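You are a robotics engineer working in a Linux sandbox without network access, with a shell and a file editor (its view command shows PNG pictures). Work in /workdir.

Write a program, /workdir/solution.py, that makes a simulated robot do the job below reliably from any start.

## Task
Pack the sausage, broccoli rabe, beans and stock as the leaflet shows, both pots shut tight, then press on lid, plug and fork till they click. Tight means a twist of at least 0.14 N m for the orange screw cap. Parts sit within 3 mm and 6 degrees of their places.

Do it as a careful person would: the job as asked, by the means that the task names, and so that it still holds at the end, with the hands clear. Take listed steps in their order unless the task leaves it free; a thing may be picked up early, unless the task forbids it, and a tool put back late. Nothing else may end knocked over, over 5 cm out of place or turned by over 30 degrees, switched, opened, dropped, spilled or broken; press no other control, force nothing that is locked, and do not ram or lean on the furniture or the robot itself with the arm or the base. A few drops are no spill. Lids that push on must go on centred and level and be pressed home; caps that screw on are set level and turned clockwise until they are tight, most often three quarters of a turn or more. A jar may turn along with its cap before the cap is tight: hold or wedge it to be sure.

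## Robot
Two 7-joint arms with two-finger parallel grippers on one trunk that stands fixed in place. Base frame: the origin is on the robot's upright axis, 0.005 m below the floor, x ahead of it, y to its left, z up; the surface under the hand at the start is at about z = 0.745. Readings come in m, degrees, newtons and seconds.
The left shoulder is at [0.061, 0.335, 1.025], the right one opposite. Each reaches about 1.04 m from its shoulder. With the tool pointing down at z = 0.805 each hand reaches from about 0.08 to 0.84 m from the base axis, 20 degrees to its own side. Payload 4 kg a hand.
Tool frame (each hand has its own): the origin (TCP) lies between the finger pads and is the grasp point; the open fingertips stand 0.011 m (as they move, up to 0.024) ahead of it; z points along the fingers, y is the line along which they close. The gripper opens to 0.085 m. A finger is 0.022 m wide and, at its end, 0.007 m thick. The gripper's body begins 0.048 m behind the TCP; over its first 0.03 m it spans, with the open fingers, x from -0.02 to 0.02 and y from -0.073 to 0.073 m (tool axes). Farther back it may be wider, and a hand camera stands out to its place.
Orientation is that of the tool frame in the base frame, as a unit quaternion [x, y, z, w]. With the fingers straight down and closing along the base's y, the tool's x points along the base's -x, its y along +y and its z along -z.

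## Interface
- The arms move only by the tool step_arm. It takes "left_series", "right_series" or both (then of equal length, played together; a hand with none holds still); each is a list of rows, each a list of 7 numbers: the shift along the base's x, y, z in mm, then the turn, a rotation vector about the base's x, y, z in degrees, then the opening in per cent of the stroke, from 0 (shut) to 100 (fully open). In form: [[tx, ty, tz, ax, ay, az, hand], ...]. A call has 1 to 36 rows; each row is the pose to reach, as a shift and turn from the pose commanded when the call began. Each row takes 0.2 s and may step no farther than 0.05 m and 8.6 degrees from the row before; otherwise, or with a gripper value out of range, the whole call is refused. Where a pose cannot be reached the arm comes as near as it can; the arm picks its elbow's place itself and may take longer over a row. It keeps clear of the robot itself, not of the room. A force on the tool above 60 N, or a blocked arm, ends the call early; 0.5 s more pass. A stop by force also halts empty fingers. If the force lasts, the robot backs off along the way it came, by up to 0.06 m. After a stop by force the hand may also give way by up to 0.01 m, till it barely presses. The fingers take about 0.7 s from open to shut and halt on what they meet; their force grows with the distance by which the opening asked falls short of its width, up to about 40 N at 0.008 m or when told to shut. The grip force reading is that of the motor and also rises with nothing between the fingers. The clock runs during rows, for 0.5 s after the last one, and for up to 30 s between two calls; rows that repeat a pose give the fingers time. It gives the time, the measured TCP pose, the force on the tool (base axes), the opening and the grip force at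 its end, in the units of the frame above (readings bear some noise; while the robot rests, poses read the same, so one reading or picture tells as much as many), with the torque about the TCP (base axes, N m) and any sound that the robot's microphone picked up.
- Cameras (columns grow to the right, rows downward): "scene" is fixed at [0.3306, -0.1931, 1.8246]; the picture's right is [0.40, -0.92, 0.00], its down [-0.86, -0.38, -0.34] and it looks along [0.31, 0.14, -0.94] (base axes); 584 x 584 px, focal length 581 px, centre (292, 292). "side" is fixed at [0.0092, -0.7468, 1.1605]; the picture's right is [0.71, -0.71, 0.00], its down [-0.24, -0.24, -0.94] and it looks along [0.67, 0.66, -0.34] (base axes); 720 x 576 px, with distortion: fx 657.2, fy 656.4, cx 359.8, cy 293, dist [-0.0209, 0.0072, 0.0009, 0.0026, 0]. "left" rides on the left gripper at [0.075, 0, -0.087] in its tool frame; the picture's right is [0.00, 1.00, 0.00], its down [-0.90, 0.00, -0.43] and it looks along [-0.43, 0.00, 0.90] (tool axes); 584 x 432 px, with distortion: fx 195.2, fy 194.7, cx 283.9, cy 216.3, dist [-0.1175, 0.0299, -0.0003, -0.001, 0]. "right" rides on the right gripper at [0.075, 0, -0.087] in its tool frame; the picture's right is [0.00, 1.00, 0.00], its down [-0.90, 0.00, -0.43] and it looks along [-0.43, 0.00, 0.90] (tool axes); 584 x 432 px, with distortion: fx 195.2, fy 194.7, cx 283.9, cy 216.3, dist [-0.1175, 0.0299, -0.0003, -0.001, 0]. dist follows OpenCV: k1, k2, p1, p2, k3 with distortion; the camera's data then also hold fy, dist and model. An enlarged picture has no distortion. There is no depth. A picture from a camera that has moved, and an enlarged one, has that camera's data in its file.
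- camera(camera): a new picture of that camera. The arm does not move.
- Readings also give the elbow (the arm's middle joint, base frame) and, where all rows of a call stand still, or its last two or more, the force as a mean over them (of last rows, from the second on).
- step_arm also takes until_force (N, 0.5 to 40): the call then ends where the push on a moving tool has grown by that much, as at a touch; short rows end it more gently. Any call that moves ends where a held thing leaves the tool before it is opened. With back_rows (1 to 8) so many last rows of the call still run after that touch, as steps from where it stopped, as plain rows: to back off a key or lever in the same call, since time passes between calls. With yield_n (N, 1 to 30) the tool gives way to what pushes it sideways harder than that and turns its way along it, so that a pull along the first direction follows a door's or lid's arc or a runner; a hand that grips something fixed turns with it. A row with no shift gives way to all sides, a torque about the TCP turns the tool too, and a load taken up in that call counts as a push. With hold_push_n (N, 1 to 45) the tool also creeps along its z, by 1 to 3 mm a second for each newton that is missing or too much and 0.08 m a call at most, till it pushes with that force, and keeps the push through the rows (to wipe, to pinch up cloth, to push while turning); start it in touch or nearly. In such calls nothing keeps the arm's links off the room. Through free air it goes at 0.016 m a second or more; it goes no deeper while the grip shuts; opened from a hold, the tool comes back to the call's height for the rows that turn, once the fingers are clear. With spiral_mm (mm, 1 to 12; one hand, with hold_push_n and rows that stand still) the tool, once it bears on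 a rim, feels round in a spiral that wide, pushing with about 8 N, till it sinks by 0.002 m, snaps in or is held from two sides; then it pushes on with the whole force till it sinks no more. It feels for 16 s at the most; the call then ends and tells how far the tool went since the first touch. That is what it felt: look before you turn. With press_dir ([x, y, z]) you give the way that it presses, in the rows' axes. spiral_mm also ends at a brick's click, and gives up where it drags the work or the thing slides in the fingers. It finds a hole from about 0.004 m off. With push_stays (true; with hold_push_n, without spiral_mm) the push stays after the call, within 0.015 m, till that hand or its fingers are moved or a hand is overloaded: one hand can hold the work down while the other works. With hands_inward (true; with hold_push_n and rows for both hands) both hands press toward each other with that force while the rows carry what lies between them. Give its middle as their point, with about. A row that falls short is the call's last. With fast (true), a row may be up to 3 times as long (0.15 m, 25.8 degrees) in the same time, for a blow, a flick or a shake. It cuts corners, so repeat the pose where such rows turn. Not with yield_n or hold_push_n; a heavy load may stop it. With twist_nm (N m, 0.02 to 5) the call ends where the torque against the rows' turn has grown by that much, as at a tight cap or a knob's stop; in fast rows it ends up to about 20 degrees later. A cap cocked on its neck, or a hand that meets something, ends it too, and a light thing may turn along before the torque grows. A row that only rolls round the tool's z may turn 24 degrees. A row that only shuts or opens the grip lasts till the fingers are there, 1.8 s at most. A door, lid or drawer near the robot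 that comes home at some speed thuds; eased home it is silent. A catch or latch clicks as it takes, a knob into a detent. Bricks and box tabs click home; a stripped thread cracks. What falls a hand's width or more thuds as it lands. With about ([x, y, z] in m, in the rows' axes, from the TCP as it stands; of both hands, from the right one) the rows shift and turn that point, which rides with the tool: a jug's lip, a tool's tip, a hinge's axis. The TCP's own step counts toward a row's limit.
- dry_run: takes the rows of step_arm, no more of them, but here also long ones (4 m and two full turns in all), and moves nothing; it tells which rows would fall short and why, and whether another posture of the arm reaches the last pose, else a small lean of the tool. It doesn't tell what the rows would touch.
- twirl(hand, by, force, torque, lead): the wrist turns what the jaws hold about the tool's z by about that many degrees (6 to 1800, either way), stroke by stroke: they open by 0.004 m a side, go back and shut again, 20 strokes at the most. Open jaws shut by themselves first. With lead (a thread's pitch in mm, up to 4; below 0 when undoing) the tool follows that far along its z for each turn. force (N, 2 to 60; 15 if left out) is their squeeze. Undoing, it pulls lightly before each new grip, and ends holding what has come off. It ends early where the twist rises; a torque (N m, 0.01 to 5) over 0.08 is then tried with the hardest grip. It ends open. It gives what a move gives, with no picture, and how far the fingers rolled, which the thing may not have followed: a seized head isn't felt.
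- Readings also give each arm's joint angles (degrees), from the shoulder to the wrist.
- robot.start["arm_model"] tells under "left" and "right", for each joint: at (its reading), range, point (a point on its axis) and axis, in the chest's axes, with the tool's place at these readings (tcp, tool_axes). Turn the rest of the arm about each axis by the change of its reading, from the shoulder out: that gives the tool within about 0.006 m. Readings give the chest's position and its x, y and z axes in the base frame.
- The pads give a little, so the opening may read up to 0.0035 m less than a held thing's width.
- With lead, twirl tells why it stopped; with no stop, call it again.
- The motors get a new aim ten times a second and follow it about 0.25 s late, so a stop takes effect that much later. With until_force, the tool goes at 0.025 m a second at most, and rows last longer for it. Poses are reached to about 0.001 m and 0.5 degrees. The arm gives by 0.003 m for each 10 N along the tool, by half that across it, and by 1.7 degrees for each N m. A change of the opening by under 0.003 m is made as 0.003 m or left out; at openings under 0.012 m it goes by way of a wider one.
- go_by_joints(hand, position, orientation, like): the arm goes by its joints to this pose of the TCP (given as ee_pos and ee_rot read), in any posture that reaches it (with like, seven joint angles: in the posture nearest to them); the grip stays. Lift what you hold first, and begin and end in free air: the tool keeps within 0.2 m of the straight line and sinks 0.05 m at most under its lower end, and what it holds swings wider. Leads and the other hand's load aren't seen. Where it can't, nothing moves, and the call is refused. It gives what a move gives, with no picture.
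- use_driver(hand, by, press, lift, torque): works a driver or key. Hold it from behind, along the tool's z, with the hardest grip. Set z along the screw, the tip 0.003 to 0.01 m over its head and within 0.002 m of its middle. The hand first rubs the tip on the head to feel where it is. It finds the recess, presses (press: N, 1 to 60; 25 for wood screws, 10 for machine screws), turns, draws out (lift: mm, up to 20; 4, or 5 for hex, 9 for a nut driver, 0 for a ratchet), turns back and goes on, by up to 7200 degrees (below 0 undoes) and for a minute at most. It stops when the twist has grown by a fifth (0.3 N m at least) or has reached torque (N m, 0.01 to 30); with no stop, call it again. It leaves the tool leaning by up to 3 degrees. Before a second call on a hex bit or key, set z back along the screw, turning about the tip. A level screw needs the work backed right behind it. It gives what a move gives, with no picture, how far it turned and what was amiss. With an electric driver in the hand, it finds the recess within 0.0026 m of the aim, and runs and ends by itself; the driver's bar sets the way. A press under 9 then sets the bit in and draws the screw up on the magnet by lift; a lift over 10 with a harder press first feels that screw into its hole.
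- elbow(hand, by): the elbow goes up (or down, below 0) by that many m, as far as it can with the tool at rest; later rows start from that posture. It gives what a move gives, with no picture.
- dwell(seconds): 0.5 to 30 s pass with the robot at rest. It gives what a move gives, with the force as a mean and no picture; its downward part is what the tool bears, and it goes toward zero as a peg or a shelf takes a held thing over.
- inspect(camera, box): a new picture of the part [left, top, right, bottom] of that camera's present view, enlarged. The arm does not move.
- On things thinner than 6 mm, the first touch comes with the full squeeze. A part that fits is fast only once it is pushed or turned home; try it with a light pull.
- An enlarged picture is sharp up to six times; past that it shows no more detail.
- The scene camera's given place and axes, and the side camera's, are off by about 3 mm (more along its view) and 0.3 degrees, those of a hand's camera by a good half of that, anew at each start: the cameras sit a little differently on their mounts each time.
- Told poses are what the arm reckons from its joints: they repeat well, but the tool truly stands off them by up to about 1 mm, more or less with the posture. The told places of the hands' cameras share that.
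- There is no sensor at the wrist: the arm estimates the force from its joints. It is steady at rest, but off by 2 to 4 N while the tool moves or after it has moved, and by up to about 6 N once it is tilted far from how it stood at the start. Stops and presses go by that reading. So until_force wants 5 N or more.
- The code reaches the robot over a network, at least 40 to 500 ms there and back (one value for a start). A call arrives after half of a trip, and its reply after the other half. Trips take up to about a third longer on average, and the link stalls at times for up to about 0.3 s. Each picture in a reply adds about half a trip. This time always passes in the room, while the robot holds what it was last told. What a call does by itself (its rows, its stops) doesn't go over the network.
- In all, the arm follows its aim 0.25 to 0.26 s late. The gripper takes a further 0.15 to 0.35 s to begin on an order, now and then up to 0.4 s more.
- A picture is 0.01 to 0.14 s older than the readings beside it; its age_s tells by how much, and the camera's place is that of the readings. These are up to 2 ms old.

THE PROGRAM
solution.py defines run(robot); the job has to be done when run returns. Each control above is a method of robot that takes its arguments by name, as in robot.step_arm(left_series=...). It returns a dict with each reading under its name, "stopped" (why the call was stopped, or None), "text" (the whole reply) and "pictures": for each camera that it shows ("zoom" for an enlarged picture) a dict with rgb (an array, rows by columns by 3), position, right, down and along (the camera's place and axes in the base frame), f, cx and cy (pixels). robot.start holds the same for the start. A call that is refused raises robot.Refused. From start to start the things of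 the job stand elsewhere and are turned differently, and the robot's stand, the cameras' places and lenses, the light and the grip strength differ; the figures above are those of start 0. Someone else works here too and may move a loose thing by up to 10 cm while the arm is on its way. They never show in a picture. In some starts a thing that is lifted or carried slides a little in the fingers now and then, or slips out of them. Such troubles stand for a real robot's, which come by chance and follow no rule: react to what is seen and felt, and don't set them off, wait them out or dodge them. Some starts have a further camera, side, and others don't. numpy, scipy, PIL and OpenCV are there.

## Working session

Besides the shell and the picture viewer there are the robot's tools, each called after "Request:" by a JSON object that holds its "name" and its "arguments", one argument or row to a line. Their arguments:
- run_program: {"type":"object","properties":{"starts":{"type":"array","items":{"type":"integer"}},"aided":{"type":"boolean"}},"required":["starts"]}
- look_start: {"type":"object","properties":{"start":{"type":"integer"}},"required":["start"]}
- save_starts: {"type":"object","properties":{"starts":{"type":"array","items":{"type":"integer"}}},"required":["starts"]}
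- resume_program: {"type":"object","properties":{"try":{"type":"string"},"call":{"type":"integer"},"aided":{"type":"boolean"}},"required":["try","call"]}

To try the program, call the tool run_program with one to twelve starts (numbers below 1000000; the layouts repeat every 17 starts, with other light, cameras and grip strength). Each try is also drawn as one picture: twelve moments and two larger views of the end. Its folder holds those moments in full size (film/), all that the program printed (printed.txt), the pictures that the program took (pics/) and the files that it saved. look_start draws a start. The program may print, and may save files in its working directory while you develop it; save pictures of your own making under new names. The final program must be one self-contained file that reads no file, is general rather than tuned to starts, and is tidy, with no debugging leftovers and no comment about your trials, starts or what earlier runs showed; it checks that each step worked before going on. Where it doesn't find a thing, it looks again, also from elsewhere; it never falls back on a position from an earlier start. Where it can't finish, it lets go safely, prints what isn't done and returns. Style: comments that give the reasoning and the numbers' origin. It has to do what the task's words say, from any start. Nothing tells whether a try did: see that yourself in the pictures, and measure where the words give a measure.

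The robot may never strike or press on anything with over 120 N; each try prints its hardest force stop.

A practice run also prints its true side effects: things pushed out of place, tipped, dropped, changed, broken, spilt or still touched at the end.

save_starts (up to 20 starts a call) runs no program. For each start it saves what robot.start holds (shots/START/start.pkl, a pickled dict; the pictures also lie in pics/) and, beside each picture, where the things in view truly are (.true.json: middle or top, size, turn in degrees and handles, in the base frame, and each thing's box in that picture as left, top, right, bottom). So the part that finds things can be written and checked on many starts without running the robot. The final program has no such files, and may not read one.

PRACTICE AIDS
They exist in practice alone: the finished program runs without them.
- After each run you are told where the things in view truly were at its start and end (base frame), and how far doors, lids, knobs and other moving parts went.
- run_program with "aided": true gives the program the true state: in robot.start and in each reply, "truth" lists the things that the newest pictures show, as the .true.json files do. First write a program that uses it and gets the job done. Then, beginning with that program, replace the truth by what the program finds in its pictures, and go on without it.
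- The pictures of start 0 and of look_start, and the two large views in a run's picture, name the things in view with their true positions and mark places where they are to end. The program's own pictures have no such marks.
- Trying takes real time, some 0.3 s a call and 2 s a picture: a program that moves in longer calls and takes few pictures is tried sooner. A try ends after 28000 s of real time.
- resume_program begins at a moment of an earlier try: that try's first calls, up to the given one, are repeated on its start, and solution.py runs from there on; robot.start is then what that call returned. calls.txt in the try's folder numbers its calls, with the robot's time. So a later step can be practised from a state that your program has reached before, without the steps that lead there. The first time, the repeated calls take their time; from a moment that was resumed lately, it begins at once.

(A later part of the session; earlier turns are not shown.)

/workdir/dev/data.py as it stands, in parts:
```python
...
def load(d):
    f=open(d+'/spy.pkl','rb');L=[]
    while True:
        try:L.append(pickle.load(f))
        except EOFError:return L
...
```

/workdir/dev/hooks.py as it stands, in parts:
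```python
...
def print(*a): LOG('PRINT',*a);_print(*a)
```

```bash
cd /workdir && sed -n 291,560p src/70_job.py; cat dev/hooks.py dev/spy.py build.sh
```

```text
            goal = bench.box.pose @ place.pose
            way = bench.stance(arm, thing.kind, inv(self.in_hand), goal, bench.others(thing),
                               True, 0)
            stance = inv(goal) @ way[1] if way else stance
            change = between(before, goal @ stance @ inv(self.in_hand))
            if before is arm.aim and norm(change[:2]) < 25 and norm(change[3:]) < 12:
                return goal @ stance
        raise Lost("the box is not where it was seen")

    def seat(self, leave, place):
        """Lowers the load into its place. Where it lands on an edge instead, it is lifted a
        little and tried again close by: the seats leave only about 1 mm of play."""
        arm, thing = self.load
        clicks, soft = arm.clicks, thing.kind in (SAUSAGE, BUNDLE)
        tries = np.vstack([np.zeros((2, 3)), rings((1.1, 0), count=6), rings((2.2, 0), count=6)])
        for aside in tries[:3 if soft else None]:
            tool = shift(*aside) @ leave @ inv(self.in_hand)
            arm.line(arm.within_reach(shift(z=arm.aim[2, 3] - tool[2, 3]) @ tool), rest=0)
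            arm.lower(shift(z=0.5 if soft else -3) @ tool, 5 if soft else 14)
            if place.push and arm.clicks == clicks:
                arm.push(place.push)
            if arm.gap < HOLDS[thing.kind].width - 3 or "left the tool" in arm.reading["text"]:
                break
            if arm.clicks > clicks or arm.pose[2, 3] - tool[2, 3] < place.proud:
                arm.line(shift(z=max(arm.pose[2, 3] - arm.aim[2, 3], 0)) @ arm.aim, rest=0)
                return
            arm.rise(4)
            if not aside.any():
                self.measure_load()
        raise Setback(f"the {thing.kind.name} does not go into its place")

    def fingertips_on(self, arm, thing, gap, sweep):
        """The hand's poses, through a clockwise turn of up to the sweep, that have its
        fingertips on top of a thing. It leans as little as its reach allows."""
        top = shift(*apply(thing.pose, [HOLDS[thing.kind].shifts[0], 0, thing.kind.height]))
        twists = arm.polar(top)[0] + np.arange(140, -141, -7)
        others, best = self.bench.others(thing), []
        for pitch in (0, -10, -20, -30, -40):
            corner = PAD_HALF if pitch else 0
            poses = np.array([top @ turn(z=twist) @ turn(y=pitch) @ DOWN
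                              @ shift(corner, 0, -tip_ahead(gap)) for twist in twists])
            free = [ok and self.bench.room(shift(z=-3) @ pose, gap, others) > 0.5
                    for ok, pose in zip(arm.reaches(poses, 20), poses)]
            count = sweep // 7 + 1
            while count > len(best):
                runs = [poses[first:first + count] for first in range(len(poses) - count + 1)
                        if all(free[first:first + count])]
                best = min(runs, default=best, key=lambda run: abs(
                    arm.twist(run[len(run) // 2]) - (0 if sweep else arm.twist(arm.aim))))
                count -= 1
            if len(best) > sweep // 12:
                break
        if len(best) <= sweep // 25:
            raise Setback(f"the fingertips can't get on top of the {thing.kind.name}")
        return best

    def touch(self, arm, pose):
        """Brings the fingertips down on a top; gives how much higher it is than the pose."""
        if arm.lower(shift(z=-12) @ pose, 17):
            raise Lost("the fingertips found nothing to press on")
        return arm.pose[2, 3] - pose[2, 3]

    def press_home(self, arm, thing, place):
        """Presses on top of a part with the shut fingers, harder each time, till it clicks.
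        Push fits take up to 45 N, more than a part can be pushed by its sides."""
        arm.jaws(0)
        pose = self.fingertips_on(arm, thing, 0, 0)[0]
        self.go(arm, shift(z=12) @ pose)
        clicks = arm.clicks
        for force in (32, 44, 54, 58):
            self.touch(arm, pose)
            arm.press(force)
            arm.rise(3)
            if arm.clicks > clicks:
                break
        proud = self.touch(arm, pose) + thing.pose[2, 3] - (self.bench.box.pose @ place.pose)[2, 3]
        arm.rise(HOVER)
        if arm.clicks == clicks and proud > 1.2:
            raise Setback(f"the {thing.kind.name} has not clicked")
        arm.jaws(60)

    def tighten(self, arm, cap):
        """Screws the cap down with the fingertips on its top: beside it there is no room to go
        round. Their push also holds the pot on the box's floor, by 0.006 N m for each newton,
        so 42 N let the cap be tightened to well over 0.14 N m before the pot turns along.
        The thread is 450 degrees long; a light push does for most of it."""
        arm.jaws(18)
        poses = self.fingertips_on(arm, cap, 18, 150)
        stroke = 7 * (len(poses) - 1)
        self.go(arm, shift(z=8) @ poses[0])
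        turned, sunk = CAP_START, 0.0
        while turned < 900:
            firm = turned > 440
            sunk += self.touch(arm, shift(z=sunk) @ poses[0])
            # Over 33 mm from its aim, the arm takes itself for blocked.
            push = between(arm.aim, arm.loaded(42 if firm else 12))[:3]
            pushed = [shift(*push * min(1, 33 / norm(push))) @ shift(z=sunk) @ pose for pose in poses]
            arm.line(pushed[0], step=8)
            guard = dict(twist_nm=TIGHT) if firm else {}
            tight = not arm.follow(pushed[1:], **guard) and "twist" in arm.reading["text"]
            arm.line(shift(z=sunk + 6 + poses[0][2, 3] - arm.pose[2, 3]) @ arm.pose, step=10, rest=0)
            turned += stroke
            if tight or turned > 440 + 1.9 * stroke:
                break
            back = [pose for pose in poses[::-1] if arm.twist(pose) > arm.twist(arm.aim)]
            arm.line(shift(z=sunk + 6) @ (back or poses)[0], rest=0)
            arm.follow([shift(z=sunk + 6) @ pose for pose in back])
        arm.rise(HOVER)
        arm.jaws(60)

    def fill(self, thing, plan, place):
        """Puts one part in its place and makes sure of it."""
        arm = plan.arm
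        plan = self.pick(thing, plan, HOLDS[thing.kind].pitch)
        leave = self.line_up(plan, place)
        clicks = arm.clicks
        self.seat(leave, place)
        if thing.kind is CAP:       # start the thread while the jaws keep the cap level
            arm.follow([shift(z=-2) @ arm.aim @ self.in_hand @ turn(z=-angle) @ inv(self.in_hand)
                        for angle in np.linspace(0, CAP_START, 8)])
        self.let_go()
        off = self.misplacement(arm, thing, place)
        if off > NEAR_ENOUGH and self.measure_box(arm):
            off = self.misplacement(arm, thing, place)
        if off > NEAR_ENOUGH and arm.clicks == clicks:
            raise Setback(f"the {thing.kind.name} sits off its place")
        if thing.kind is CAP:
            self.tighten(arm, thing)
        elif place.push and arm.clicks == clicks:
            self.press_home(arm, thing, place)
        self.bench.things.remove(thing)
        self.bench.packed.append(place)

    def slide_box(self, goal):
        """Slides the box along the table by a wall, or by the handle once it is shut."""
        bench = self.bench
        kind, on_box = bench.box_sign()
        plan = bench.plan_slide(self.arms, goal)
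        if not plan:
            raise Setback("the box can't be slid")
        arm, hold = plan.arm, HOLDS[kind]
        arm.jaws(hold.free + 8)
        self.go(arm, shift(z=HOVER) @ plan.take @ plan.grip)
        if not self.measure_box(arm):
            raise Lost("the box is not where it was seen")
        tool = bench.box.pose @ on_box @ plan.grip
        self.go(arm, shift(z=HOVER) @ tool)
        if not arm.lower(tool, 0):
            raise Lost("something is in the way of the fingers at the box")
        arm.jaws(hold.squeeze)
        way = between(bench.box.pose, goal)
        arm.follow([moved(bench.box.pose, way * share) @ on_box @ plan.grip
                    for share in np.linspace(0, 1, 20)], until_force=15.0)
        bench.box.pose = levelled(arm.pose @ inv(on_box @ plan.grip))
        arm.jaws(hold.free)
        arm.rise(HOVER)
        if not self.measure_box(arm):
            raise Lost("the box is not where it was slid to")

    # ---- the whole

    def recover(self):
        """After a setback: nothing in the hands, and the hands up."""
        if self.load:
            arm, thing = self.load
            arm.rise(max(self.bench.top + 12 - (arm.aim @ self.in_hand)[2, 3], 0))
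            try:
                self.measure_load()
            except Setback:
                if arm.gap < HOLDS[thing.kind].squeeze + 0.9:
                    self.load = None
            if self.load:
                self.set_down(self.bench.resting_place(arm, thing, inv(self.in_hand)))
        for arm in self.arms:
            if (short := self.bench.top + 40 - arm.aim[2, 3]) > 0:
                arm.jaws(max(arm.opening, arm.gap + 4) if arm.opening < arm.gap - 1 else arm.opening)
                arm.rise(short)

    def persist(self, action, tries):
        """Repeats an action till it reports that it is done, with a fresh look after a setback."""
        failed = False
        while True:
            try:
                if failed:
                    self.recover()
                    if self.calibrated:
                        self.survey()
                failed = False
                if action():
                    return
            except (Setback, self.robot.Refused) as trouble:
                print("Setback:", trouble)
                failed, tries = True, tries - 1
            tries -= 0.2        # a round that gets nowhere must not go on for ever either
            if tries <= 0:
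                raise Setback("too many setbacks")

    def prepare(self):
        """Finds the box, calibrates all cameras on it, and finds the rest."""
        bench = self.bench
        self.park(self.arms)
        view = self.scene.look()
        self.scene.balance(view)
        if not self.find_box(view, (600, 0), 750):
            self.sweep(BOX)
        for arm in sorted(self.arms, key=lambda arm: arm.polar(bench.box.pose)[1]):
            self.calibrate(arm)
        self.park(self.arms)
        view = self.scene.look(apply(bench.box.pose, BOX.points), 20)
        seen, support = fit([view], BOX, bench.box.pose, FLAT, 16)
        if support > SURE:
            self.scene.error = shift(*between(seen, bench.box.pose)[:3]) @ self.scene.error
        self.survey()
        return True

    def advance(self, step):
        """One move toward filling the places of a step; true once all are filled."""
        bench = self.bench
        places = [place for place in step if place not in bench.packed]
        if not places:
            return True
        if not any(bench.all(place.kind) for place in places):
            self.sweep(places[0].kind)
        thing, plan, place = bench.choose(self.arms, places)
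        if (not plan or step is STEPS[1]) and (goal := bench.handier(self.arms)) is not None:
            self.box_home = bench.box.pose if self.box_home is None else self.box_home
            self.slide_box(goal)
        elif not plan:
            raise Setback(f"no grip gets the {thing.kind.name} to its place")
        elif place:
            self.fill(thing, plan, place)
        else:
            self.set_down(self.pick(thing, plan, 100).leave)
            thing.pose = plan.goal
        return False

    def put_box_back(self):
        if self.box_home is not None:
            off = between(self.box_home, self.bench.box.pose)
            excess = max(norm(off[:2]) / STRAY, abs(off[5]) / 26)
            if excess > 1:
                self.slide_box(moved(self.box_home, off * 0.8 / excess))
                return False
        self.park(self.arms)
        return True

    def run(self):
        try:
            self.persist(self.prepare, 3)
            for step in STEPS:
                self.persist(lambda: self.advance(step), 5 + 3 * len(step))
            self.persist(self.put_box_back, 3)
            print("The supper box is packed.")
        except Setback:
            with contextlib.suppress(Setback, self.robot.Refused):
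                self.recover()
                self.park(self.arms)
            left = [place.kind.name for place in PLACES if place not in self.bench.packed]
            print("Not done:", ", ".join(left) or "sliding the box back")


def run(robot):
    Job(robot).run()
# ---- development hooks
_NAMES={'supper box':BOX,'divider':DIVIDER,'browned sausage':SAUSAGE,'broccoli rabe bundle':BUNDLE,'white bean pot':BEANS,'chicken stock pot':STOCK,'green pot lid':POT_LID,'orange screw cap':CAP,'box lid':LID,'vent plug':PLUG,'travel fork':FORK}
_fits=open('fits.pkl','wb');_fit=fit;_look=Camera.look;_depth=[0]
def _terr(kind,pose):
    T=[t for t in (_Spy.truth or []) if _NAMES.get(t['name']) is kind]
    if not T: return ''
    c=apply(pose,[0,0,T[0]['size'][2]*500]);t=min(T,key=lambda t:norm(np.array(t['centre'])*1000-c))
    return 'err %s yaw %.0f tilt %.0f/%d'%(np.round(c-np.array(t['centre'])*1000,1).tolist(),wrap(heading(pose[:3,0])-t['yaw']-90*(kind is DIVIDER),kind.period or 1e-3),tilt(pose),t['tilt'])
def _lk(self,*a):
    v=_look(self,*a);v.n=_Spy.me.n;return v
Camera.look=_lk
def fit(views,kind,pose,doubt,span=8):
    r=_fit(views,kind,pose,doubt,span)
    if not _depth[0]:
        v=views[-1];LOG('    fit',kind.name,'#%d'%v.n,len(views),'span',span,'sup',r[1],'d',between(pose,r[0]),_terr(kind,r[0]))
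        _pk.dump(dict(n=v.n,kind=kind.name,guess=pose,doubt=doubt,span=span,pose=r[0],sup=r[1],vpose=v.pose,cast=v.camera.cast,covered=np.packbits(v.covered),screens=v.screens,tag=_Spy.me.tag),_fits);_fits.flush()
    return r
def _quiet(f):
    def g(*a,**k):
        _depth[0]+=1
        try: return f(*a,**k)
        finally: _depth[0]-=1
    return g
seek=_quiet(seek)
def _wrap(cls,name,before=None,after=None):
    f=getattr(cls,name)
    def g(self,*a,**k):
        if before: LOG(name,*before(self,*a))
        old=_Spy.me.tag
        if cls is Job: _Spy.me.tag=name
        try: r=f(self,*a,**k)
        finally: _Spy.me.tag=old
        if after: LOG(' ',name,'->',*after(self,r,*a))
        return r
    setattr(cls,name,g)
def _rel():
    T=_Spy.truth or [];B=[t for t in T if t['name']=='supper box']
    return [(t['name'][:5],np.round(apply(turn(z=-B[0]['yaw']),(np.array(t['centre'])-B[0]['centre'])*1000)+[0,0,28]).tolist(),t['yaw']) for t in T if 'stock' in t['name'] or 'orange' in t['name']] if B else []
for _n in 'survey calibrate line_up let_go set_down press_home recover slide_box sweep measure measure_load measure_box'.split(): _wrap(Job,_n,(lambda *a:[]) if not _n.startswith('measure') else None)
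_wrap(Job,'survey',None,lambda s,r:[(t.kind.name,_terr(t.kind,t.pose)[4:]) for t in s.bench.things])
_wrap(Job,'pick',lambda s,t,p,m:['=====',t.kind.name,p.arm.side,'cost',p.cost,p.arm.polar(p.take@p.grip),p.arm.polar(p.leave@p.grip)],lambda s,p,t,*a:['gap',p.arm.gap,'F',p.arm.read('gripper_force'),'cost',p.cost,p.arm.polar(p.arm.aim),'drop',p.leave[2,3]-p.goal[2,3]])
_wrap(Job,'misplacement',None,lambda s,r,*a:[r])
_wrap(Job,'touch',None,lambda s,r,*a:[r])
_wrap(Job,'tighten',lambda *a:_rel(),lambda s,r,arm,cap:(s.eyes[arm].look(),_rel())[1])
_wrap(Arm,'lower',None,lambda s,r,g,sl:[r,between(g,s.pose),'F',s.force,'gap',s.gap])
_wrap(Arm,'push',lambda s,f:[f,s.pose[2,3]],lambda s,r,f:[s.pose[2,3],s.force])
_wrap(Arm,'press',lambda s,f:[f,s.pose[2,3]])
_print=print
def print(*a): LOG('PRINT',*a);_print(*a)
# ---- development wrapper
import pickle as _pk, time as _time, traceback as _tb, builtins as _bi
_log=open('log.txt','w')
def LOG(*a): _bi.print('%5.0f'%_Spy.t,*[np.round(x,1).tolist() if isinstance(x,np.ndarray) else round(float(x),2) if isinstance(x,(float,np.floating)) else x for x in a],file=_log,flush=True)
class _Spy:
    t=0;truth=None;me=None
    def __init__(s,r): s.r=r;s.start=r.start;s.Refused=r.Refused;s.n=0;s.last=r.start;s.f=open('spy.pkl','wb');_Spy.me=s;s.tag=''
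    def __getattr__(s,name):
        def call(**k):
            try: o=getattr(s.r,name)(**k)
            except s.r.Refused as e: LOG('REFUSED',name,str(e)[:200]);raise
            s.n+=1
            if 'left_ee_pos' in o:
                s.last=o;_Spy.t=o['time_s']
                x=[l.split('; the commanded')[0] for l in o['text'].split('\n') if not l.startswith(('left_','right_','chest','time_s','stops so')) and 'joints allow' not in l and 'as much as was asked' not in l and l]
                if x: LOG('   #%d'%s.n,name,x)
            _pk.dump(dict(n=s.n,name=name,tag=s.tag,args=k,text=o['text'],truth=o.get('truth'),pics={c:{a:b for a,b in p.items() if a!='rgb'} for c,p in (o.get('pictures') or {}).items()},reading={a:b for a,b in s.last.items() if a.startswith(('left_','right_','time'))}),s.f);s.f.flush()
            if o.get('truth') and o.get('pictures'): _Spy.truth=o['truth']
            return o
        return call
_run=run
def run(robot):
    try: _run(_Spy(robot))
    except Exception: LOG('CRASH',_tb.format_exc())
    LOG('cpu',_time.process_time())
#!/bin/bash
cd /workdir
python - "$1" <<'P'
import glob,sys
s='\n\n\n'.join(open(f).read().strip('\n') for f in sorted(glob.glob('src/*.py')))+'\n'
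if sys.argv[1]!='clean': s+='\n'+open('dev/spy.py').read()+open('dev/hooks.py').read()
open('solution.py','w').write(s);compile(s,'s','exec');print(s.count('\n'),'lines')
P
python -m pyflakes solution.py 2>/dev/null | head
```

```bash
cd /workdir && ls runs/019_start3; head -40 runs/019_start3/log.txt | cut -c1-330
```

```text
calls.txt
film
film.png
fits.pkl
log.txt
pics
printed.txt
solution.py
spy.pkl
   11    #3 elbow ['left hand out of reach, approached as far as the arm can: row 1']
   21    #6 elbow ['right hand out of reach, approached as far as the arm can: row 1']
   21 calibrate
   32     fit pads #12 1 span 8 sup 0.76 d [0.6, -0.2, 1.6, 0.0, -0.0, 0.1] 
   32     fit box #11 1 span 16 sup 0.98 d [0.2, -5.1, 5.7, 0.1, 0.1, -0.2] err [0.4, -0.5, 0.8] yaw 180 tilt 0/0
   32     fit box #11 1 span 16 sup 0.98 d [0.2, -5.1, 5.7, 0.1, 0.1, -0.2] err [0.4, -0.5, 0.8] yaw -0 tilt 0/0
   32     fit pads #12 1 span 8 sup 0.77 d [-0.1, -0.1, -0.0, 0.0, -0.0, 0.0] 
   32     fit box #11 1 span 16 sup 0.98 d [0.5, -5.1, 5.8, 0.0, 0.0, -0.2] err [0.6, -0.5, 0.8] yaw 180 tilt 0/0
   32     fit box #11 1 span 16 sup 0.98 d [0.5, -5.1, 5.8, 0.0, 0.0, -0.2] err [0.6, -0.5, 0.8] yaw -0 tilt 0/0
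   32     fit pads #12 1 span 8 sup 0.77 d [0.0, -0.0, 0.0, 0.0, -0.0, 0.0] 
   32     fit box #11 1 span 16 sup 0.98 d [0.6, -5.2, 5.8, 0.0, 0.0, -0.3] err [0.7, -0.6, 0.8] yaw 180 tilt 0/0
   32     fit box #11 1 span 16 sup 0.98 d [0.6, -5.2, 5.8, 0.0, 0.0, -0.3] err [0.7, -0.6, 0.8] yaw -0 tilt 0/0
   32 calibrate
   43    #16 elbow ['left hand out of reach, approached as far as the arm can: row 1']
   51    #19 elbow ['right hand out of reach, approached as far as the arm can: row 1']
   51     fit pads #21 1 span 8 sup 0.75 d [3.1, -0.7, -3.2, 0.0, 0.0, 0.1] 
   51     fit box #20 1 span 16 sup 0.98 d [-0.2, 1.0, 0.2, -0.0, 0.0, 0.2] err [0.5, 0.5, 1.0] yaw -0 tilt 0/0
   51     fit box #20 1 span 16 sup 0.98 d [-0.2, 1.0, 0.2, -0.0, 0.0, 0.2] err [0.5, 0.5, 1.0] yaw 180 tilt 0/0
   51     fit pads #21 1 span 8 sup 0.76 d [-0.0, 0.0, -0.2, 0.0, 0.0, 0.1] 
   51     fit box #20 1 span 16 sup 0.98 d [-0.2, 1.1, 0.3, -0.0, 0.0, 0.1] err [0.5, 0.6, 1.2] yaw -0 tilt 0/0
   51     fit box #20 1 span 16 sup 0.98 d [-0.2, 1.1, 0.3, -0.0, 0.0, 0.1] err [0.5, 0.6, 1.2] yaw 180 tilt 0/0
   51     fit pads #21 1 span 8 sup 0.76 d [0.0, -0.0, -0.0, 0.0, 0.0, 0.1] 
   51     fit box #20 1 span 16 sup 0.98 d [-0.2, 1.1, 0.4, -0.0, 0.0, 0.1] err [0.5, 0.6, 1.2] yaw -0 tilt 0/0
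   51     fit box #20 1 span 16 sup 0.98 d [-0.2, 1.1, 0.4, -0.0, 0.0, 0.1] err [0.5, 0.6, 1.2] yaw 180 tilt 0/0
   61    #24 elbow ['right hand out of reach, approached as far as the arm can: row 1']
   61     fit box #25 1 span 16 sup 0.96 d [-3.2, 2.7, -1.8, -0.0, 0.0, 0.2] err [-2.7, 3.3, -0.6] yaw -0 tilt 0/0
   61 survey
   61     fit box lid #27 1 span 8 sup 0.77 d [-0.1, 0.2, -0.3, -0.0, 0.0, -0.0] err [0.0, -0.2, 0.7] yaw -0 tilt 0/0
   61     fit box lid #27 1 span 8 sup 0.77 d [-0.1, 0.2, -0.3, -0.0, 0.0, -0.0] err [0.0, -0.2, 0.7] yaw 180 tilt 0/0
   61     fit plug #28 1 span 8 sup 1.0 d [0.7, 0.8, -0.2, 0.0, -0.0, -0.2] err [0.5, -0.1, 0.8] yaw -0 tilt 0/0
   61     fit plug #28 1 span 8 sup 1.0 d [0.7, 0.8, -0.2, 0.0, -0.0, -0.2] err [0.5, -0.1, 0.8] yaw 0 tilt 0/0
   61     fit plug #28 1 span 8 sup 0.57 d [-1.3, -0.1, -0.0, -0.0, 0.0, -2.6] err [-2.6, -1.5, -1.1] yaw 0 tilt 99/0
   61     fit plug #28 1 span 8 sup 0.75 d [1.8, 0.7, -0.1, 0.0, -0.0, 10.2] err [-0.4, 0.4, -1.2] yaw -0 tilt 99/0
   61     fit plug #28 1 span 8 sup 0.87 d [-0.8, 2.3, -0.1, -0.0, 0.0, -10.9] err [0.6, -0.1, -1.2] yaw -0 tilt 99/0
   61     fit plug #28 1 span 8 sup 0.38 d [0.8, -0.1, -0.0, -0.0, -0.0, 1.3] err [0.8, -2.0, -1.0] yaw -0 tilt 99/0
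   61     fit plug #28 1 span 8 sup 0.49 d [1.2, -1.6, 0.0, -0.0, -0.0, -3.9] err [2.2, -2.2, -1.0] yaw -0 tilt 99/0
   61     fit plug #28 1 span 8 sup 0.57 d [1.5, 2.0, 0.0, -0.0, 0.0, 1.2] err [2.2, 1.3, -1.0] yaw 0 tilt 99/0
   61     fit plug #28 1 span 8 sup 0.44 d [2.2, 1.9, 0.0, -0.0, 0.0, -3.0] err [2.0, 2.1, -1.0] yaw 0 tilt 99/0
   61     fit plug #28 1 span 8 sup 0.53 d [0.9, 2.3, 0.0, -0.0, -0.0, 1.0] err [0.7, 2.4, -1.0] yaw -0 tilt 99/0
   61     fit plug #28 1 span 8 sup 0.52 d [-2.7, -0.7, 0.0, 0.0, 0.0, 10.0] err [-2.7, 0.4, -1.0] yaw 0 tilt 99/0
```

```bash
cd /workdir && grep -v "^ *[0-9]* *fit " runs/019_start2/log.txt | head -60 | cut -c1-420
```

```text
   20 calibrate
   30 calibrate
   50    #16 elbow ['right hand out of reach, approached as far as the arm can: row 1']
   60 survey
   60   survey -> ('box', '[0.6, 0.1, 1.1] yaw -0 tilt 0/0') ('leaflet', '') ('box lid', '[1.1, -0.7, 0.3] yaw 0 tilt 0/0') ('rack', '') ('divider', '[2.1, 1.7, 0.5] yaw 0 tilt 0/0') ('divider', '[1.9, 0.8, 0.5] yaw 0 tilt 0/0') ('green lid', '[4.4, 3.6, 0.0] yaw -0 tilt 0/0') ('orange cap', '[2.7, -1.3, 0.0] yaw -0 tilt 0/0') ('plug', '[1.3, -0.9, 0.4] yaw 0 tilt 0/0') ('broccoli rabe', '[-0.3, 2.6, 0.5] yaw 0 tilt 
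   60 pick ===== divider left cost 1.17 [-30.0, 358.8, 796.9, 0.0, -0.0, -42.8] [-20.3, 529.7, 796.4, -0.0, -0.0, 27.2]
   82    #29 elbow ['left hand out of reach, approached as far as the arm can: row 1']
   89   lower -> True [-0.3, 0.2, 0.6, 0.2, 0.1, -0.2] F [1.4, -1.0, -0.5] gap 32.4
   91   lower -> True [0.0, 0.6, -0.1, -0.1, -0.0, -0.0] F [0.1, -0.2, 1.0] gap 32.4
   94   pick -> gap 4.1 F 31.9 cost 1.25 [-30.4, 358.3, 793.3, 0.2, 1.2, -42.7] drop 0.0
   94 line_up
  107   lower -> True [-0.2, -0.3, 1.6, 0.1, 0.0, 0.2] F [-0.2, 0.5, 3.0] gap 4.1
  108 let_go
  111   misplacement -> 0.15
  111 pick ===== divider left cost 1.34 [-25.6, 387.1, 796.9, 0.0, -0.0, -47.1] [-26.3, 563.2, 795.3, -0.0, -0.0, 33.0]
  125   lower -> True [-0.6, 0.2, -0.1, 0.1, -0.1, 0.0] F [-0.3, -0.4, -0.2] gap 32.1
  127   lower -> True [0.4, -0.6, 1.2, -0.0, -0.2, 0.2] F [-0.3, -0.5, 0.4] gap 32.1
  130   pick -> gap 4.1 F 31.7 cost 1.39 [-26.1, 386.2, 795.2, 2.1, 2.2, -47.2] drop 0.0
  130 line_up
  143   lower -> False [0.7, -0.6, 2.5, -0.0, 0.6, 0.2] F [0.5, -0.7, -0.6] gap 4.1
  144 let_go
  147   misplacement -> 0.45
  147 pick ===== sausage right cost 12.73 [18.3, 750.2, 774.2, 3.2, -9.5, 18.7] [48.5, 736.8, 780.4, 7.5, -6.6, 48.4]
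  162    #69 elbow ['left hand out of reach, approached as far as the arm can: row 1']
  178   lower -> True [0.4, -0.0, -0.4, 0.5, 0.1, 0.1] F [0.3, 0.7, -1.6] gap 48.1
  180   lower -> True [0.8, 0.6, -0.4, -0.0, -0.2, 0.1] F [1.0, 0.1, -1.8] gap 48.1
  183   pick -> gap 24.3 F 5.7 cost 10.74 [17.9, 731.2, 785.1, 0.3, -4.2, 13.6] drop 3.0
  183 line_up
  192    #82 elbow ['right hand out of reach, approached as far as the arm can: row 1']
  198   lower -> True [-0.4, 0.5, -0.3, 0.2, -0.0, 0.1] F [2.3, 0.2, -3.3] gap 24.3
  199 let_go
  203   misplacement -> 0.1
  203 PRINT Setback: no grip gets the sausage to its place
  203 recover
  203 survey
  245    #93 elbow ['right hand out of reach, approached as far as the arm can: row 1']
  247   survey -> ('box', '[-0.2, 0.3, 1.2] yaw 0 tilt 0/0') ('rack', '') ('leaflet', '') ('box lid', '[1.1, -0.7, 0.3] yaw 0 tilt 0/0') ('green lid', '[4.4, 3.6, 0.0] yaw -0 tilt 0/0') ('orange cap', '[2.7, -1.3, 0.0] yaw -0 tilt 0/0') ('plug', '[1.3, -0.9, 0.4] yaw 0 tilt 0/0') ('broccoli rabe', '[-0.3, 2.6, 0.5] yaw 0 tilt 0/0') ('broccoli rabe', '[2.7, 3.6, 0.5] yaw 0 tilt 0/0') ('broccoli rabe', '[4.5, 2.0, -11.
  247 PRINT Setback: no grip gets the sausage to its place
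  247 recover
  247 survey
  247   survey -> ('box', '[-0.2, 0.3, 1.2] yaw 0 tilt 0/0') ('rack', '') ('leaflet', '') ('box lid', '[1.1, -0.7, 0.3] yaw 0 tilt 0/0') ('green lid', '[4.4, 3.6, 0.0] yaw -0 tilt 0/0') ('orange cap', '[4.1, 2.7, 0.0] yaw -0 tilt 0/0') ('plug', '[1.3, -0.9, 0.4] yaw 0 tilt 0/0') ('broccoli rabe', '[-0.3, 2.6, 0.5] yaw 0 tilt 0/0') ('broccoli rabe', '[2.7, 3.6, 0.5] yaw 0 tilt 0/0') ('broccoli rabe', '[4.5, 2.0, -11.5
  247 PRINT Setback: no grip gets the sausage to its place
  247 recover
  247 survey
  247   survey -> ('box', '[-0.2, 0.3, 1.2] yaw 0 tilt 0/0') ('rack', '') ('leaflet', '') ('box lid', '[1.1, -0.7, 0.3] yaw 0 tilt 0/0') ('green lid', '[4.4, 3.6, 0.0] yaw -0 tilt 0/0') ('orange cap', '[4.1, 2.7, 0.0] yaw -0 tilt 0/0') ('plug', '[1.3, -0.9, 0.4] yaw 0 tilt 0/0') ('broccoli rabe', '[-0.3, 2.6, 0.5] yaw 0 tilt 0/0') ('broccoli rabe', '[2.7, 3.6, 0.5] yaw 0 tilt 0/0') ('broccoli rabe', '[4.5, 2.0, -11.5
  247 PRINT Setback: no grip gets the sausage to its place
  247 recover
  247 survey
  247   survey -> ('box', '[-0.2, 0.3, 1.2] yaw 0 tilt 0/0') ('rack', '') ('leaflet', '') ('box lid', '[1.1, -0.7, 0.3] yaw 0 tilt 0/0') ('green lid', '[4.4, 3.6, 0.0] yaw -0 tilt 0/0') ('orange cap', '[4.1, 2.7, 0.0] yaw -0 tilt 0/0') ('plug', '[1.3, -0.9, 0.4] yaw 0 tilt 0/0') ('broccoli rabe', '[2.7, 3.6, 0.5] yaw 0 tilt 0/0') ('broccoli rabe', '[-0.3, 2.6, 0.5] yaw 0 tilt 0/0') ('broccoli rabe', '[4.5, 2.0, -11.5
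  247 PRINT Setback: no grip gets the sausage to its place
  247 recover
  247 survey
  247   survey -> ('box', '[-0.2, 0.3, 1.2] yaw 0 tilt 0/0') ('rack', '') ('leaflet', '') ('box lid', '[1.1, -0.7, 0.3] yaw 0 tilt 0/0') ('green lid', '[4.4, 3.6, 0.0] yaw -0 tilt 0/0') ('orange cap', '[3.7, -1.9, 0.0] yaw 0 tilt 0/0') ('plug', '[1.3, -0.9, 0.4] yaw 0 tilt 0/0') ('broccoli rabe', '[-0.3, 2.6, 0.5] yaw 0 tilt 0/0') ('broccoli rabe', '[2.7, 3.6, 0.5] yaw 0 tilt 0/0') ('broccoli rabe', '[4.5, 2.0, -11.5
  247 PRINT Setback: no grip gets the sausage to its place
  247 recover
  247 survey
  247   survey -> ('box', '[-0.2, 0.3, 1.2] yaw 0 tilt 0/0') ('rack', '') ('leaflet', '') ('box lid', '[1.1, -0.7, 0.3] yaw 0 tilt 0/0') ('green lid', '[4.4, 3.6, 0.0] yaw -0 tilt 0/0') ('orange cap', '[3.1, 2.6, 0.0] yaw -0 tilt 0/0') ('plug', '[1.3, -0.9, 0.4] yaw 0 tilt 0/0') ('broccoli rabe', '[-0.3, 2.6, 0.5] yaw 0 tilt 0/0') ('broccoli rabe', '[2.7, 3.6, 0.5] yaw 0 tilt 0/0') ('broccoli rabe', '[4.5, 2.0, -11.5
  247 PRINT Setback: no grip gets the sausage to its place
  247 recover
  247 survey
```

```bash
cd /workdir && grep -v "^ *[0-9]* *fit " runs/019_start3/log.txt | sed -n 8,22p | cut -c1-200; python - <<'E'
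import pickle,numpy as np
f=open('runs/019_start3/spy.pkl','rb');L=[]
try:
    while True: L.append(pickle.load(f))
except EOFError: pass
for e in L[:50]:
    if e['name'] in('step_arm','elbow'):
        r=e['reading'];side='left' if 'left_series' in e['args'] or e['args'].get('hand')=='left' else 'right'
        x=[l for l in e['text'].split('\n') if 'reach' in l or 'joints allow' in l]
        print(e['n'],e['name'],side,len(e['args'].get(side+'_series',[])),round(r['time_s']),np.round(np.array(r[side+'_ee_pos'])*1000),np.round(r[side+'_joint angles']),[l[:150] for l in x if 'reach' in l])
E
```

```text
   61 survey
   61   survey -> ('box', '[0.5, 0.6, 1.2] yaw -0 tilt 0/0') ('leaflet', '') ('box lid', '[0.0, -0.2, 0.7] yaw -0 tilt 0/0') ('rack', '') ('divider', '[1.2, 0.6, 1.0] yaw 0 tilt 0/0') ('divider', '[1.
   61 pick ===== divider right cost 1.42 [46.1, 520.0, 801.3, 0.0, -0.0, 35.3] [27.3, 612.2, 800.5, -0.0, 0.0, -31.5]
   79    #31 step_arm ['right hand out of reach, approached as far as the arm can: row 24 (row 24: joint 1 at its end (1 is at the shoulder); short by 0.019 m and 3.0 degrees)']
   80    #32 elbow ['right hand out of reach, approached as far as the arm can: row 1']
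   81    #33 step_arm ['right hand out of reach, approached as far as the arm can: row 1 (row 1: joint 1 at its end (1 is at the shoulder); short by 0.014 m and 2.0 degrees)']
   81 PRINT Setback: the right arm falls short
   81 recover
   81 survey
   89    #36 elbow ['right hand out of reach, approached as far as the arm can: row 1']
   89   survey -> ('box', '[0.5, 0.6, 1.2] yaw -0 tilt 0/0') ('leaflet', '') ('box lid', '[0.0, -0.2, 0.7] yaw -0 tilt 0/0') ('rack', '') ('divider', '[1.2, 0.6, 1.0] yaw 0 tilt 0/0') ('divider', '[1.
   89 pick ===== divider right cost 1.42 [46.1, 520.0, 801.3, 0.0, -0.0, 35.3] [27.3, 612.2, 800.5, -0.0, 0.0, -31.5]
  104    #41 step_arm ['right hand out of reach, approached as far as the arm can: row 24 (row 24: joint 1 at its end (1 is at the shoulder); short by 0.018 m and 3.0 degrees)']
  105    #42 elbow ['right hand out of reach, approached as far as the arm can: row 1']
  106    #43 step_arm ['right hand out of reach, approached as far as the arm can: row 1 (row 1: joint 1 at its end (1 is at the shoulder); short by 0.011 m and 2.0 degrees)']
1 step_arm left 24 5 [ 432.  468. 1005.] [ 11.  17.  42.  98. -12.  70.  64.] []
2 step_arm left 17 9 [ 250.  650. 1000.] [ -7.  20.  69. 104. -20.  70.  22.] []
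3 elbow left 0 11 [ 250.  650. 1000.] [-28.  13.  39. 103.  -9.  67.   9.] ['left hand out of reach, approached as far as the arm can: row 1']
4 step_arm right 24 17 [ 347. -557. 1032.] [ 90. -15. 119. 101.  13.  73.  57.] []
5 step_arm right 17 21 [ 250. -650. 1000.] [ 86. -13. 142. 103.   9.  66.  -7.] []
6 elbow right 0 21 [ 250. -650. 1000.] [ 86. -13. 142. 103.   9.  66.  -7.] ['right hand out of reach, approached as far as the arm can: row 1']
8 step_arm left 3 24 [ 250.  650. 1000.] [-28.  13.  39. 103.  -9.  67.   9.] []
9 step_arm left 24 30 [627. 122. 880.] [24. 36.  6. 94. -8. 29.  7.] []
10 step_arm left 6 32 [606.   7. 865.] [33. 39.  4. 92. -6. 24.  6.] []
13 step_arm right 3 34 [ 250. -650. 1000.] [ 86. -13. 142. 103.   9.  66.  -7.] []
14 step_arm left 24 40 [346. 626. 980.] [-22.  16.  30. 102. -10.  60.  10.] []
15 step_arm left 7 42 [ 250.  650. 1000.] [-30.  12.  36. 103.  -8.  66.   9.] []
16 elbow left 0 43 [ 250.  650. 1000.] [-30.  12.  36. 103.  -8.  66.   9.] ['left hand out of reach, approached as far as the arm can: row 1']
17 step_arm right 24 48 [ 631. -146.  889.] [169. -41. 137.  94.  47.  39. -36.] []
18 step_arm right 7 50 [608.   1. 870.] [175. -55. 117.  92.  74.  49. -51.] []
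19 elbow right 0 51 [608.   1. 871.] [175. -55. 117.  92.  74.  49. -51.] ['right hand out of reach, approached as far as the arm can: row 1']
22 step_arm right 24 57 [ 347. -626.  981.] [ 81. -33. 102. 103.  36.  70. -35.] []
23 step_arm right 7 59 [ 250. -650. 1000.] [ 63. -30.  98. 104.  31.  74. -33.] []
24 elbow right 0 61 [ 250. -650. 1000.] [ 74. -17. 124. 104.  15.  67. -15.] ['right hand out of reach, approached as far as the arm can: row 1']
30 step_arm right 3 73 [ 250. -650. 1000.] [ 74. -17. 124. 104.  15.  67. -15.] []
31 step_arm right 24 79 [472. -37. 875.] [175. -66.  94.  90.  66.  86. -16.] ['right hand out of reach, approached as far as the arm can: row 24 (row 24: joint 1 at its end (1 is at the shoulder); short by 0.019 m and 3.0 degrees']
32 elbow right 0 80 [471. -37. 875.] [175. -66.  95.  90.  65.  85. -16.] ['right hand out of reach, approached as far as the arm can: row 1']
33 step_arm right 8 81 [472. -36. 876.] [175. -65.  96.  90.  65.  84. -16.] ['right hand out of reach, approached as far as the arm can: row 1 (row 1: joint 1 at its end (1 is at the shoulder); short by 0.014 m and 2.0 degrees)']
34 step_arm right 24 86 [ 249. -650. 1000.] [ 64. -45.  82. 104.  44.  86. -49.] []
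35 step_arm right 2 87 [ 250. -650. 1000.] [ 64. -45.  82. 104.  44.  86. -49.] []
36 elbow right 0 89 [ 250. -650. 1000.] [ 77. -16. 130. 104.  13.  67. -12.] ['right hand out of reach, approached as far as the arm can: row 1']
41 step_arm right 24 104 [469. -36. 876.] [175. -68.  92.  91.  68.  88. -18.] ['right hand out of reach, approached as far as the arm can: row 24 (row 24: joint 1 at its end (1 is at the shoulder); short by 0.018 m and 3.0 degrees']
42 elbow right 0 105 [469. -36. 876.] [175. -66.  95.  91.  65.  85. -17.] ['right hand out of reach, approached as far as the arm can: row 1']
43 step_arm right 8 106 [468. -35. 875.] [175. -68.  92.  91.  68.  88. -18.] ['right hand out of reach, approached as far as the arm can: row 1 (row 1: joint 1 at its end (1 is at the shoulder); short by 0.011 m and 2.0 degrees)']
44 step_arm right 24 112 [ 250. -650. 1000.] [ 66. -51.  76. 104.  49.  92. -55.] []
45 step_arm right 2 112 [ 250. -650. 1000.] [ 66. -51.  76. 104.  49.  92. -55.] []
46 elbow right 0 115 [ 250. -650. 1000.] [ 76. -16. 128. 104.  14.  67. -13.] ['right hand out of reach, approached as far as the arm can: row 1']
```

```bash
cd /workdir && ls shots | tr '\n' ' '; python - <<'E'
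import pickle,numpy as np,glob
for s in sorted(int(x.split('/')[1]) for x in glob.glob('shots/*/start.pkl')):
    r=pickle.load(open(f'shots/{s}/start.pkl','rb'))
    print(s,*[(np.round(np.array(r[k+'_ee_pos'])*1000).astype(int).tolist(),np.round(r[k+'_joint angles']).astype(int).tolist()) for k in('left','right')])
print({k:v for k,v in r['arm_model']['left'].items()} if isinstance(r['arm_model']['left'],dict) else r['arm_model']['left'])
E
```

```text
0 1 10 11 12 13 14 15 16 2 3 4 5 6 7 8 9 0 ([538, 79, 1035], [13, 36, -29, 63, 17, 85, 141]) ([527, -460, 1054], [17, 31, 57, 76, -26, 87, -142])
1 ([492, 231, 999], [-24, 32, -60, 88, 28, 76, 141]) ([519, -162, 990], [-5, 33, -43, 80, 23, 75, 141])
2 ([493, 228, 988], [-17, 28, -46, 90, 21, 71, 147]) ([494, -227, 1013], [-26, 35, -66, 86, 32, 80, 138])
3 ([376, 26, 1015], [43, 19, -1, 89, 0, 72, 136]) ([414, -353, 1085], [112, -33, 80, 95, 32, 92, 146])
4 ([454, 432, 1096], [25, 17, 55, 84, -14, 86, -151]) ([490, -533, 1051], [3, 27, 47, 78, -20, 84, -137])
5 ([522, 152, 1002], [0, 32, -35, 78, 18, 76, 144]) ([433, -154, 1071], [-3, 18, -40, 84, 12, 82, 144])
6 ([518, 369, 1036], [19, 23, 36, 83, -14, 78, -162]) ([532, -114, 1016], [6, 34, -35, 71, 19, 81, 141])
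7 ([492, 232, 1014], [-19, 28, -50, 87, 21, 76, 148]) ([431, -162, 1088], [-6, 17, -42, 83, 12, 84, 144])
8 ([443, 121, 1062], [14, 19, -20, 82, 6, 81, 146]) ([497, -443, 1014], [25, 30, 64, 88, -28, 79, -139])
9 ([498, 218, 1063], [-20, 30, -58, 78, 25, 86, 144]) ([518, -165, 1009], [-5, 32, -41, 78, 21, 78, 143])
10 ([430, 162, 1082], [-5, 17, -40, 84, 11, 83, 145]) ([470, -273, 1077], [-37, 31, -76, 83, 30, 89, 143])
11 ([485, 244, 998], [-20, 26, -47, 90, 20, 72, 150]) ([438, -139, 1085], [1, 19, -37, 80, 12, 84, 142])
12 ([424, 178, 1069], [-19, 20, -58, 88, 17, 82, 140]) ([509, -191, 1038], [-12, 30, -50, 78, 23, 82, 143])
13 ([461, 288, 1045], [-42, 32, -78, 90, 32, 84, 142]) ([497, -219, 1027], [-23, 33, -63, 83, 30, 81, 139])
14 ([374, 38, 1029], [38, 18, -6, 88, 2, 74, 135]) ([488, -406, 1083], [34, 27, 71, 81, -25, 90, -145])
15 ([464, 282, 1029], [-40, 33, -76, 91, 32, 82, 141]) ([499, -218, 1013], [-23, 35, -64, 85, 31, 80, 138])
16 ([474, 266, 1065], [-13, 18, -29, 85, 9, 80, 163]) ([411, -207, 1080], [-15, 12, -42, 90, 8, 81, 152])
{'at': [-12.65, 17.51, -29.33, 84.55, 8.63, 80.19, 163.0], 'range': [[-175.0, 175.0], [-126.0, 126.0], [-175.0, 175.0], [2.0, 145.0], [-175.0, 175.0], [-117.0, 117.0], [-175.0, 175.0]], 'point': [[0.06, 0.33, -0.1284], [0.0588, 0.3352, 0.0], [0.1192, 0.3553, 0.2006], [0.1793, 0.3631, 0.4022], [0.374, 0.2969, 0.3676], [0.4737, 0.2662, 0.3495], [0.4737, 0.2661, 0.1821]], 'axis': [[0.0, 0.0, -1.0], [-0.219, 0.9757, 0.0], [0.2935, 0.0659, 0.9537], [0.2649, 0.953, -0.1474], [0.9422, -0.2883, -0.1705], [0.2926, 0.9562, 0.0004], [0.0, 0.0004, -1.0]], 'slides': [False, False, False, False, False, False, False], 'tcp': [0.4737, 0.2662, 0.04], 'tool_axes': [[-1.0, 0.0003, 0.0], [0.0003, 1.0, 0.0004], [0.0, 0.0004, -1.0]]}
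```

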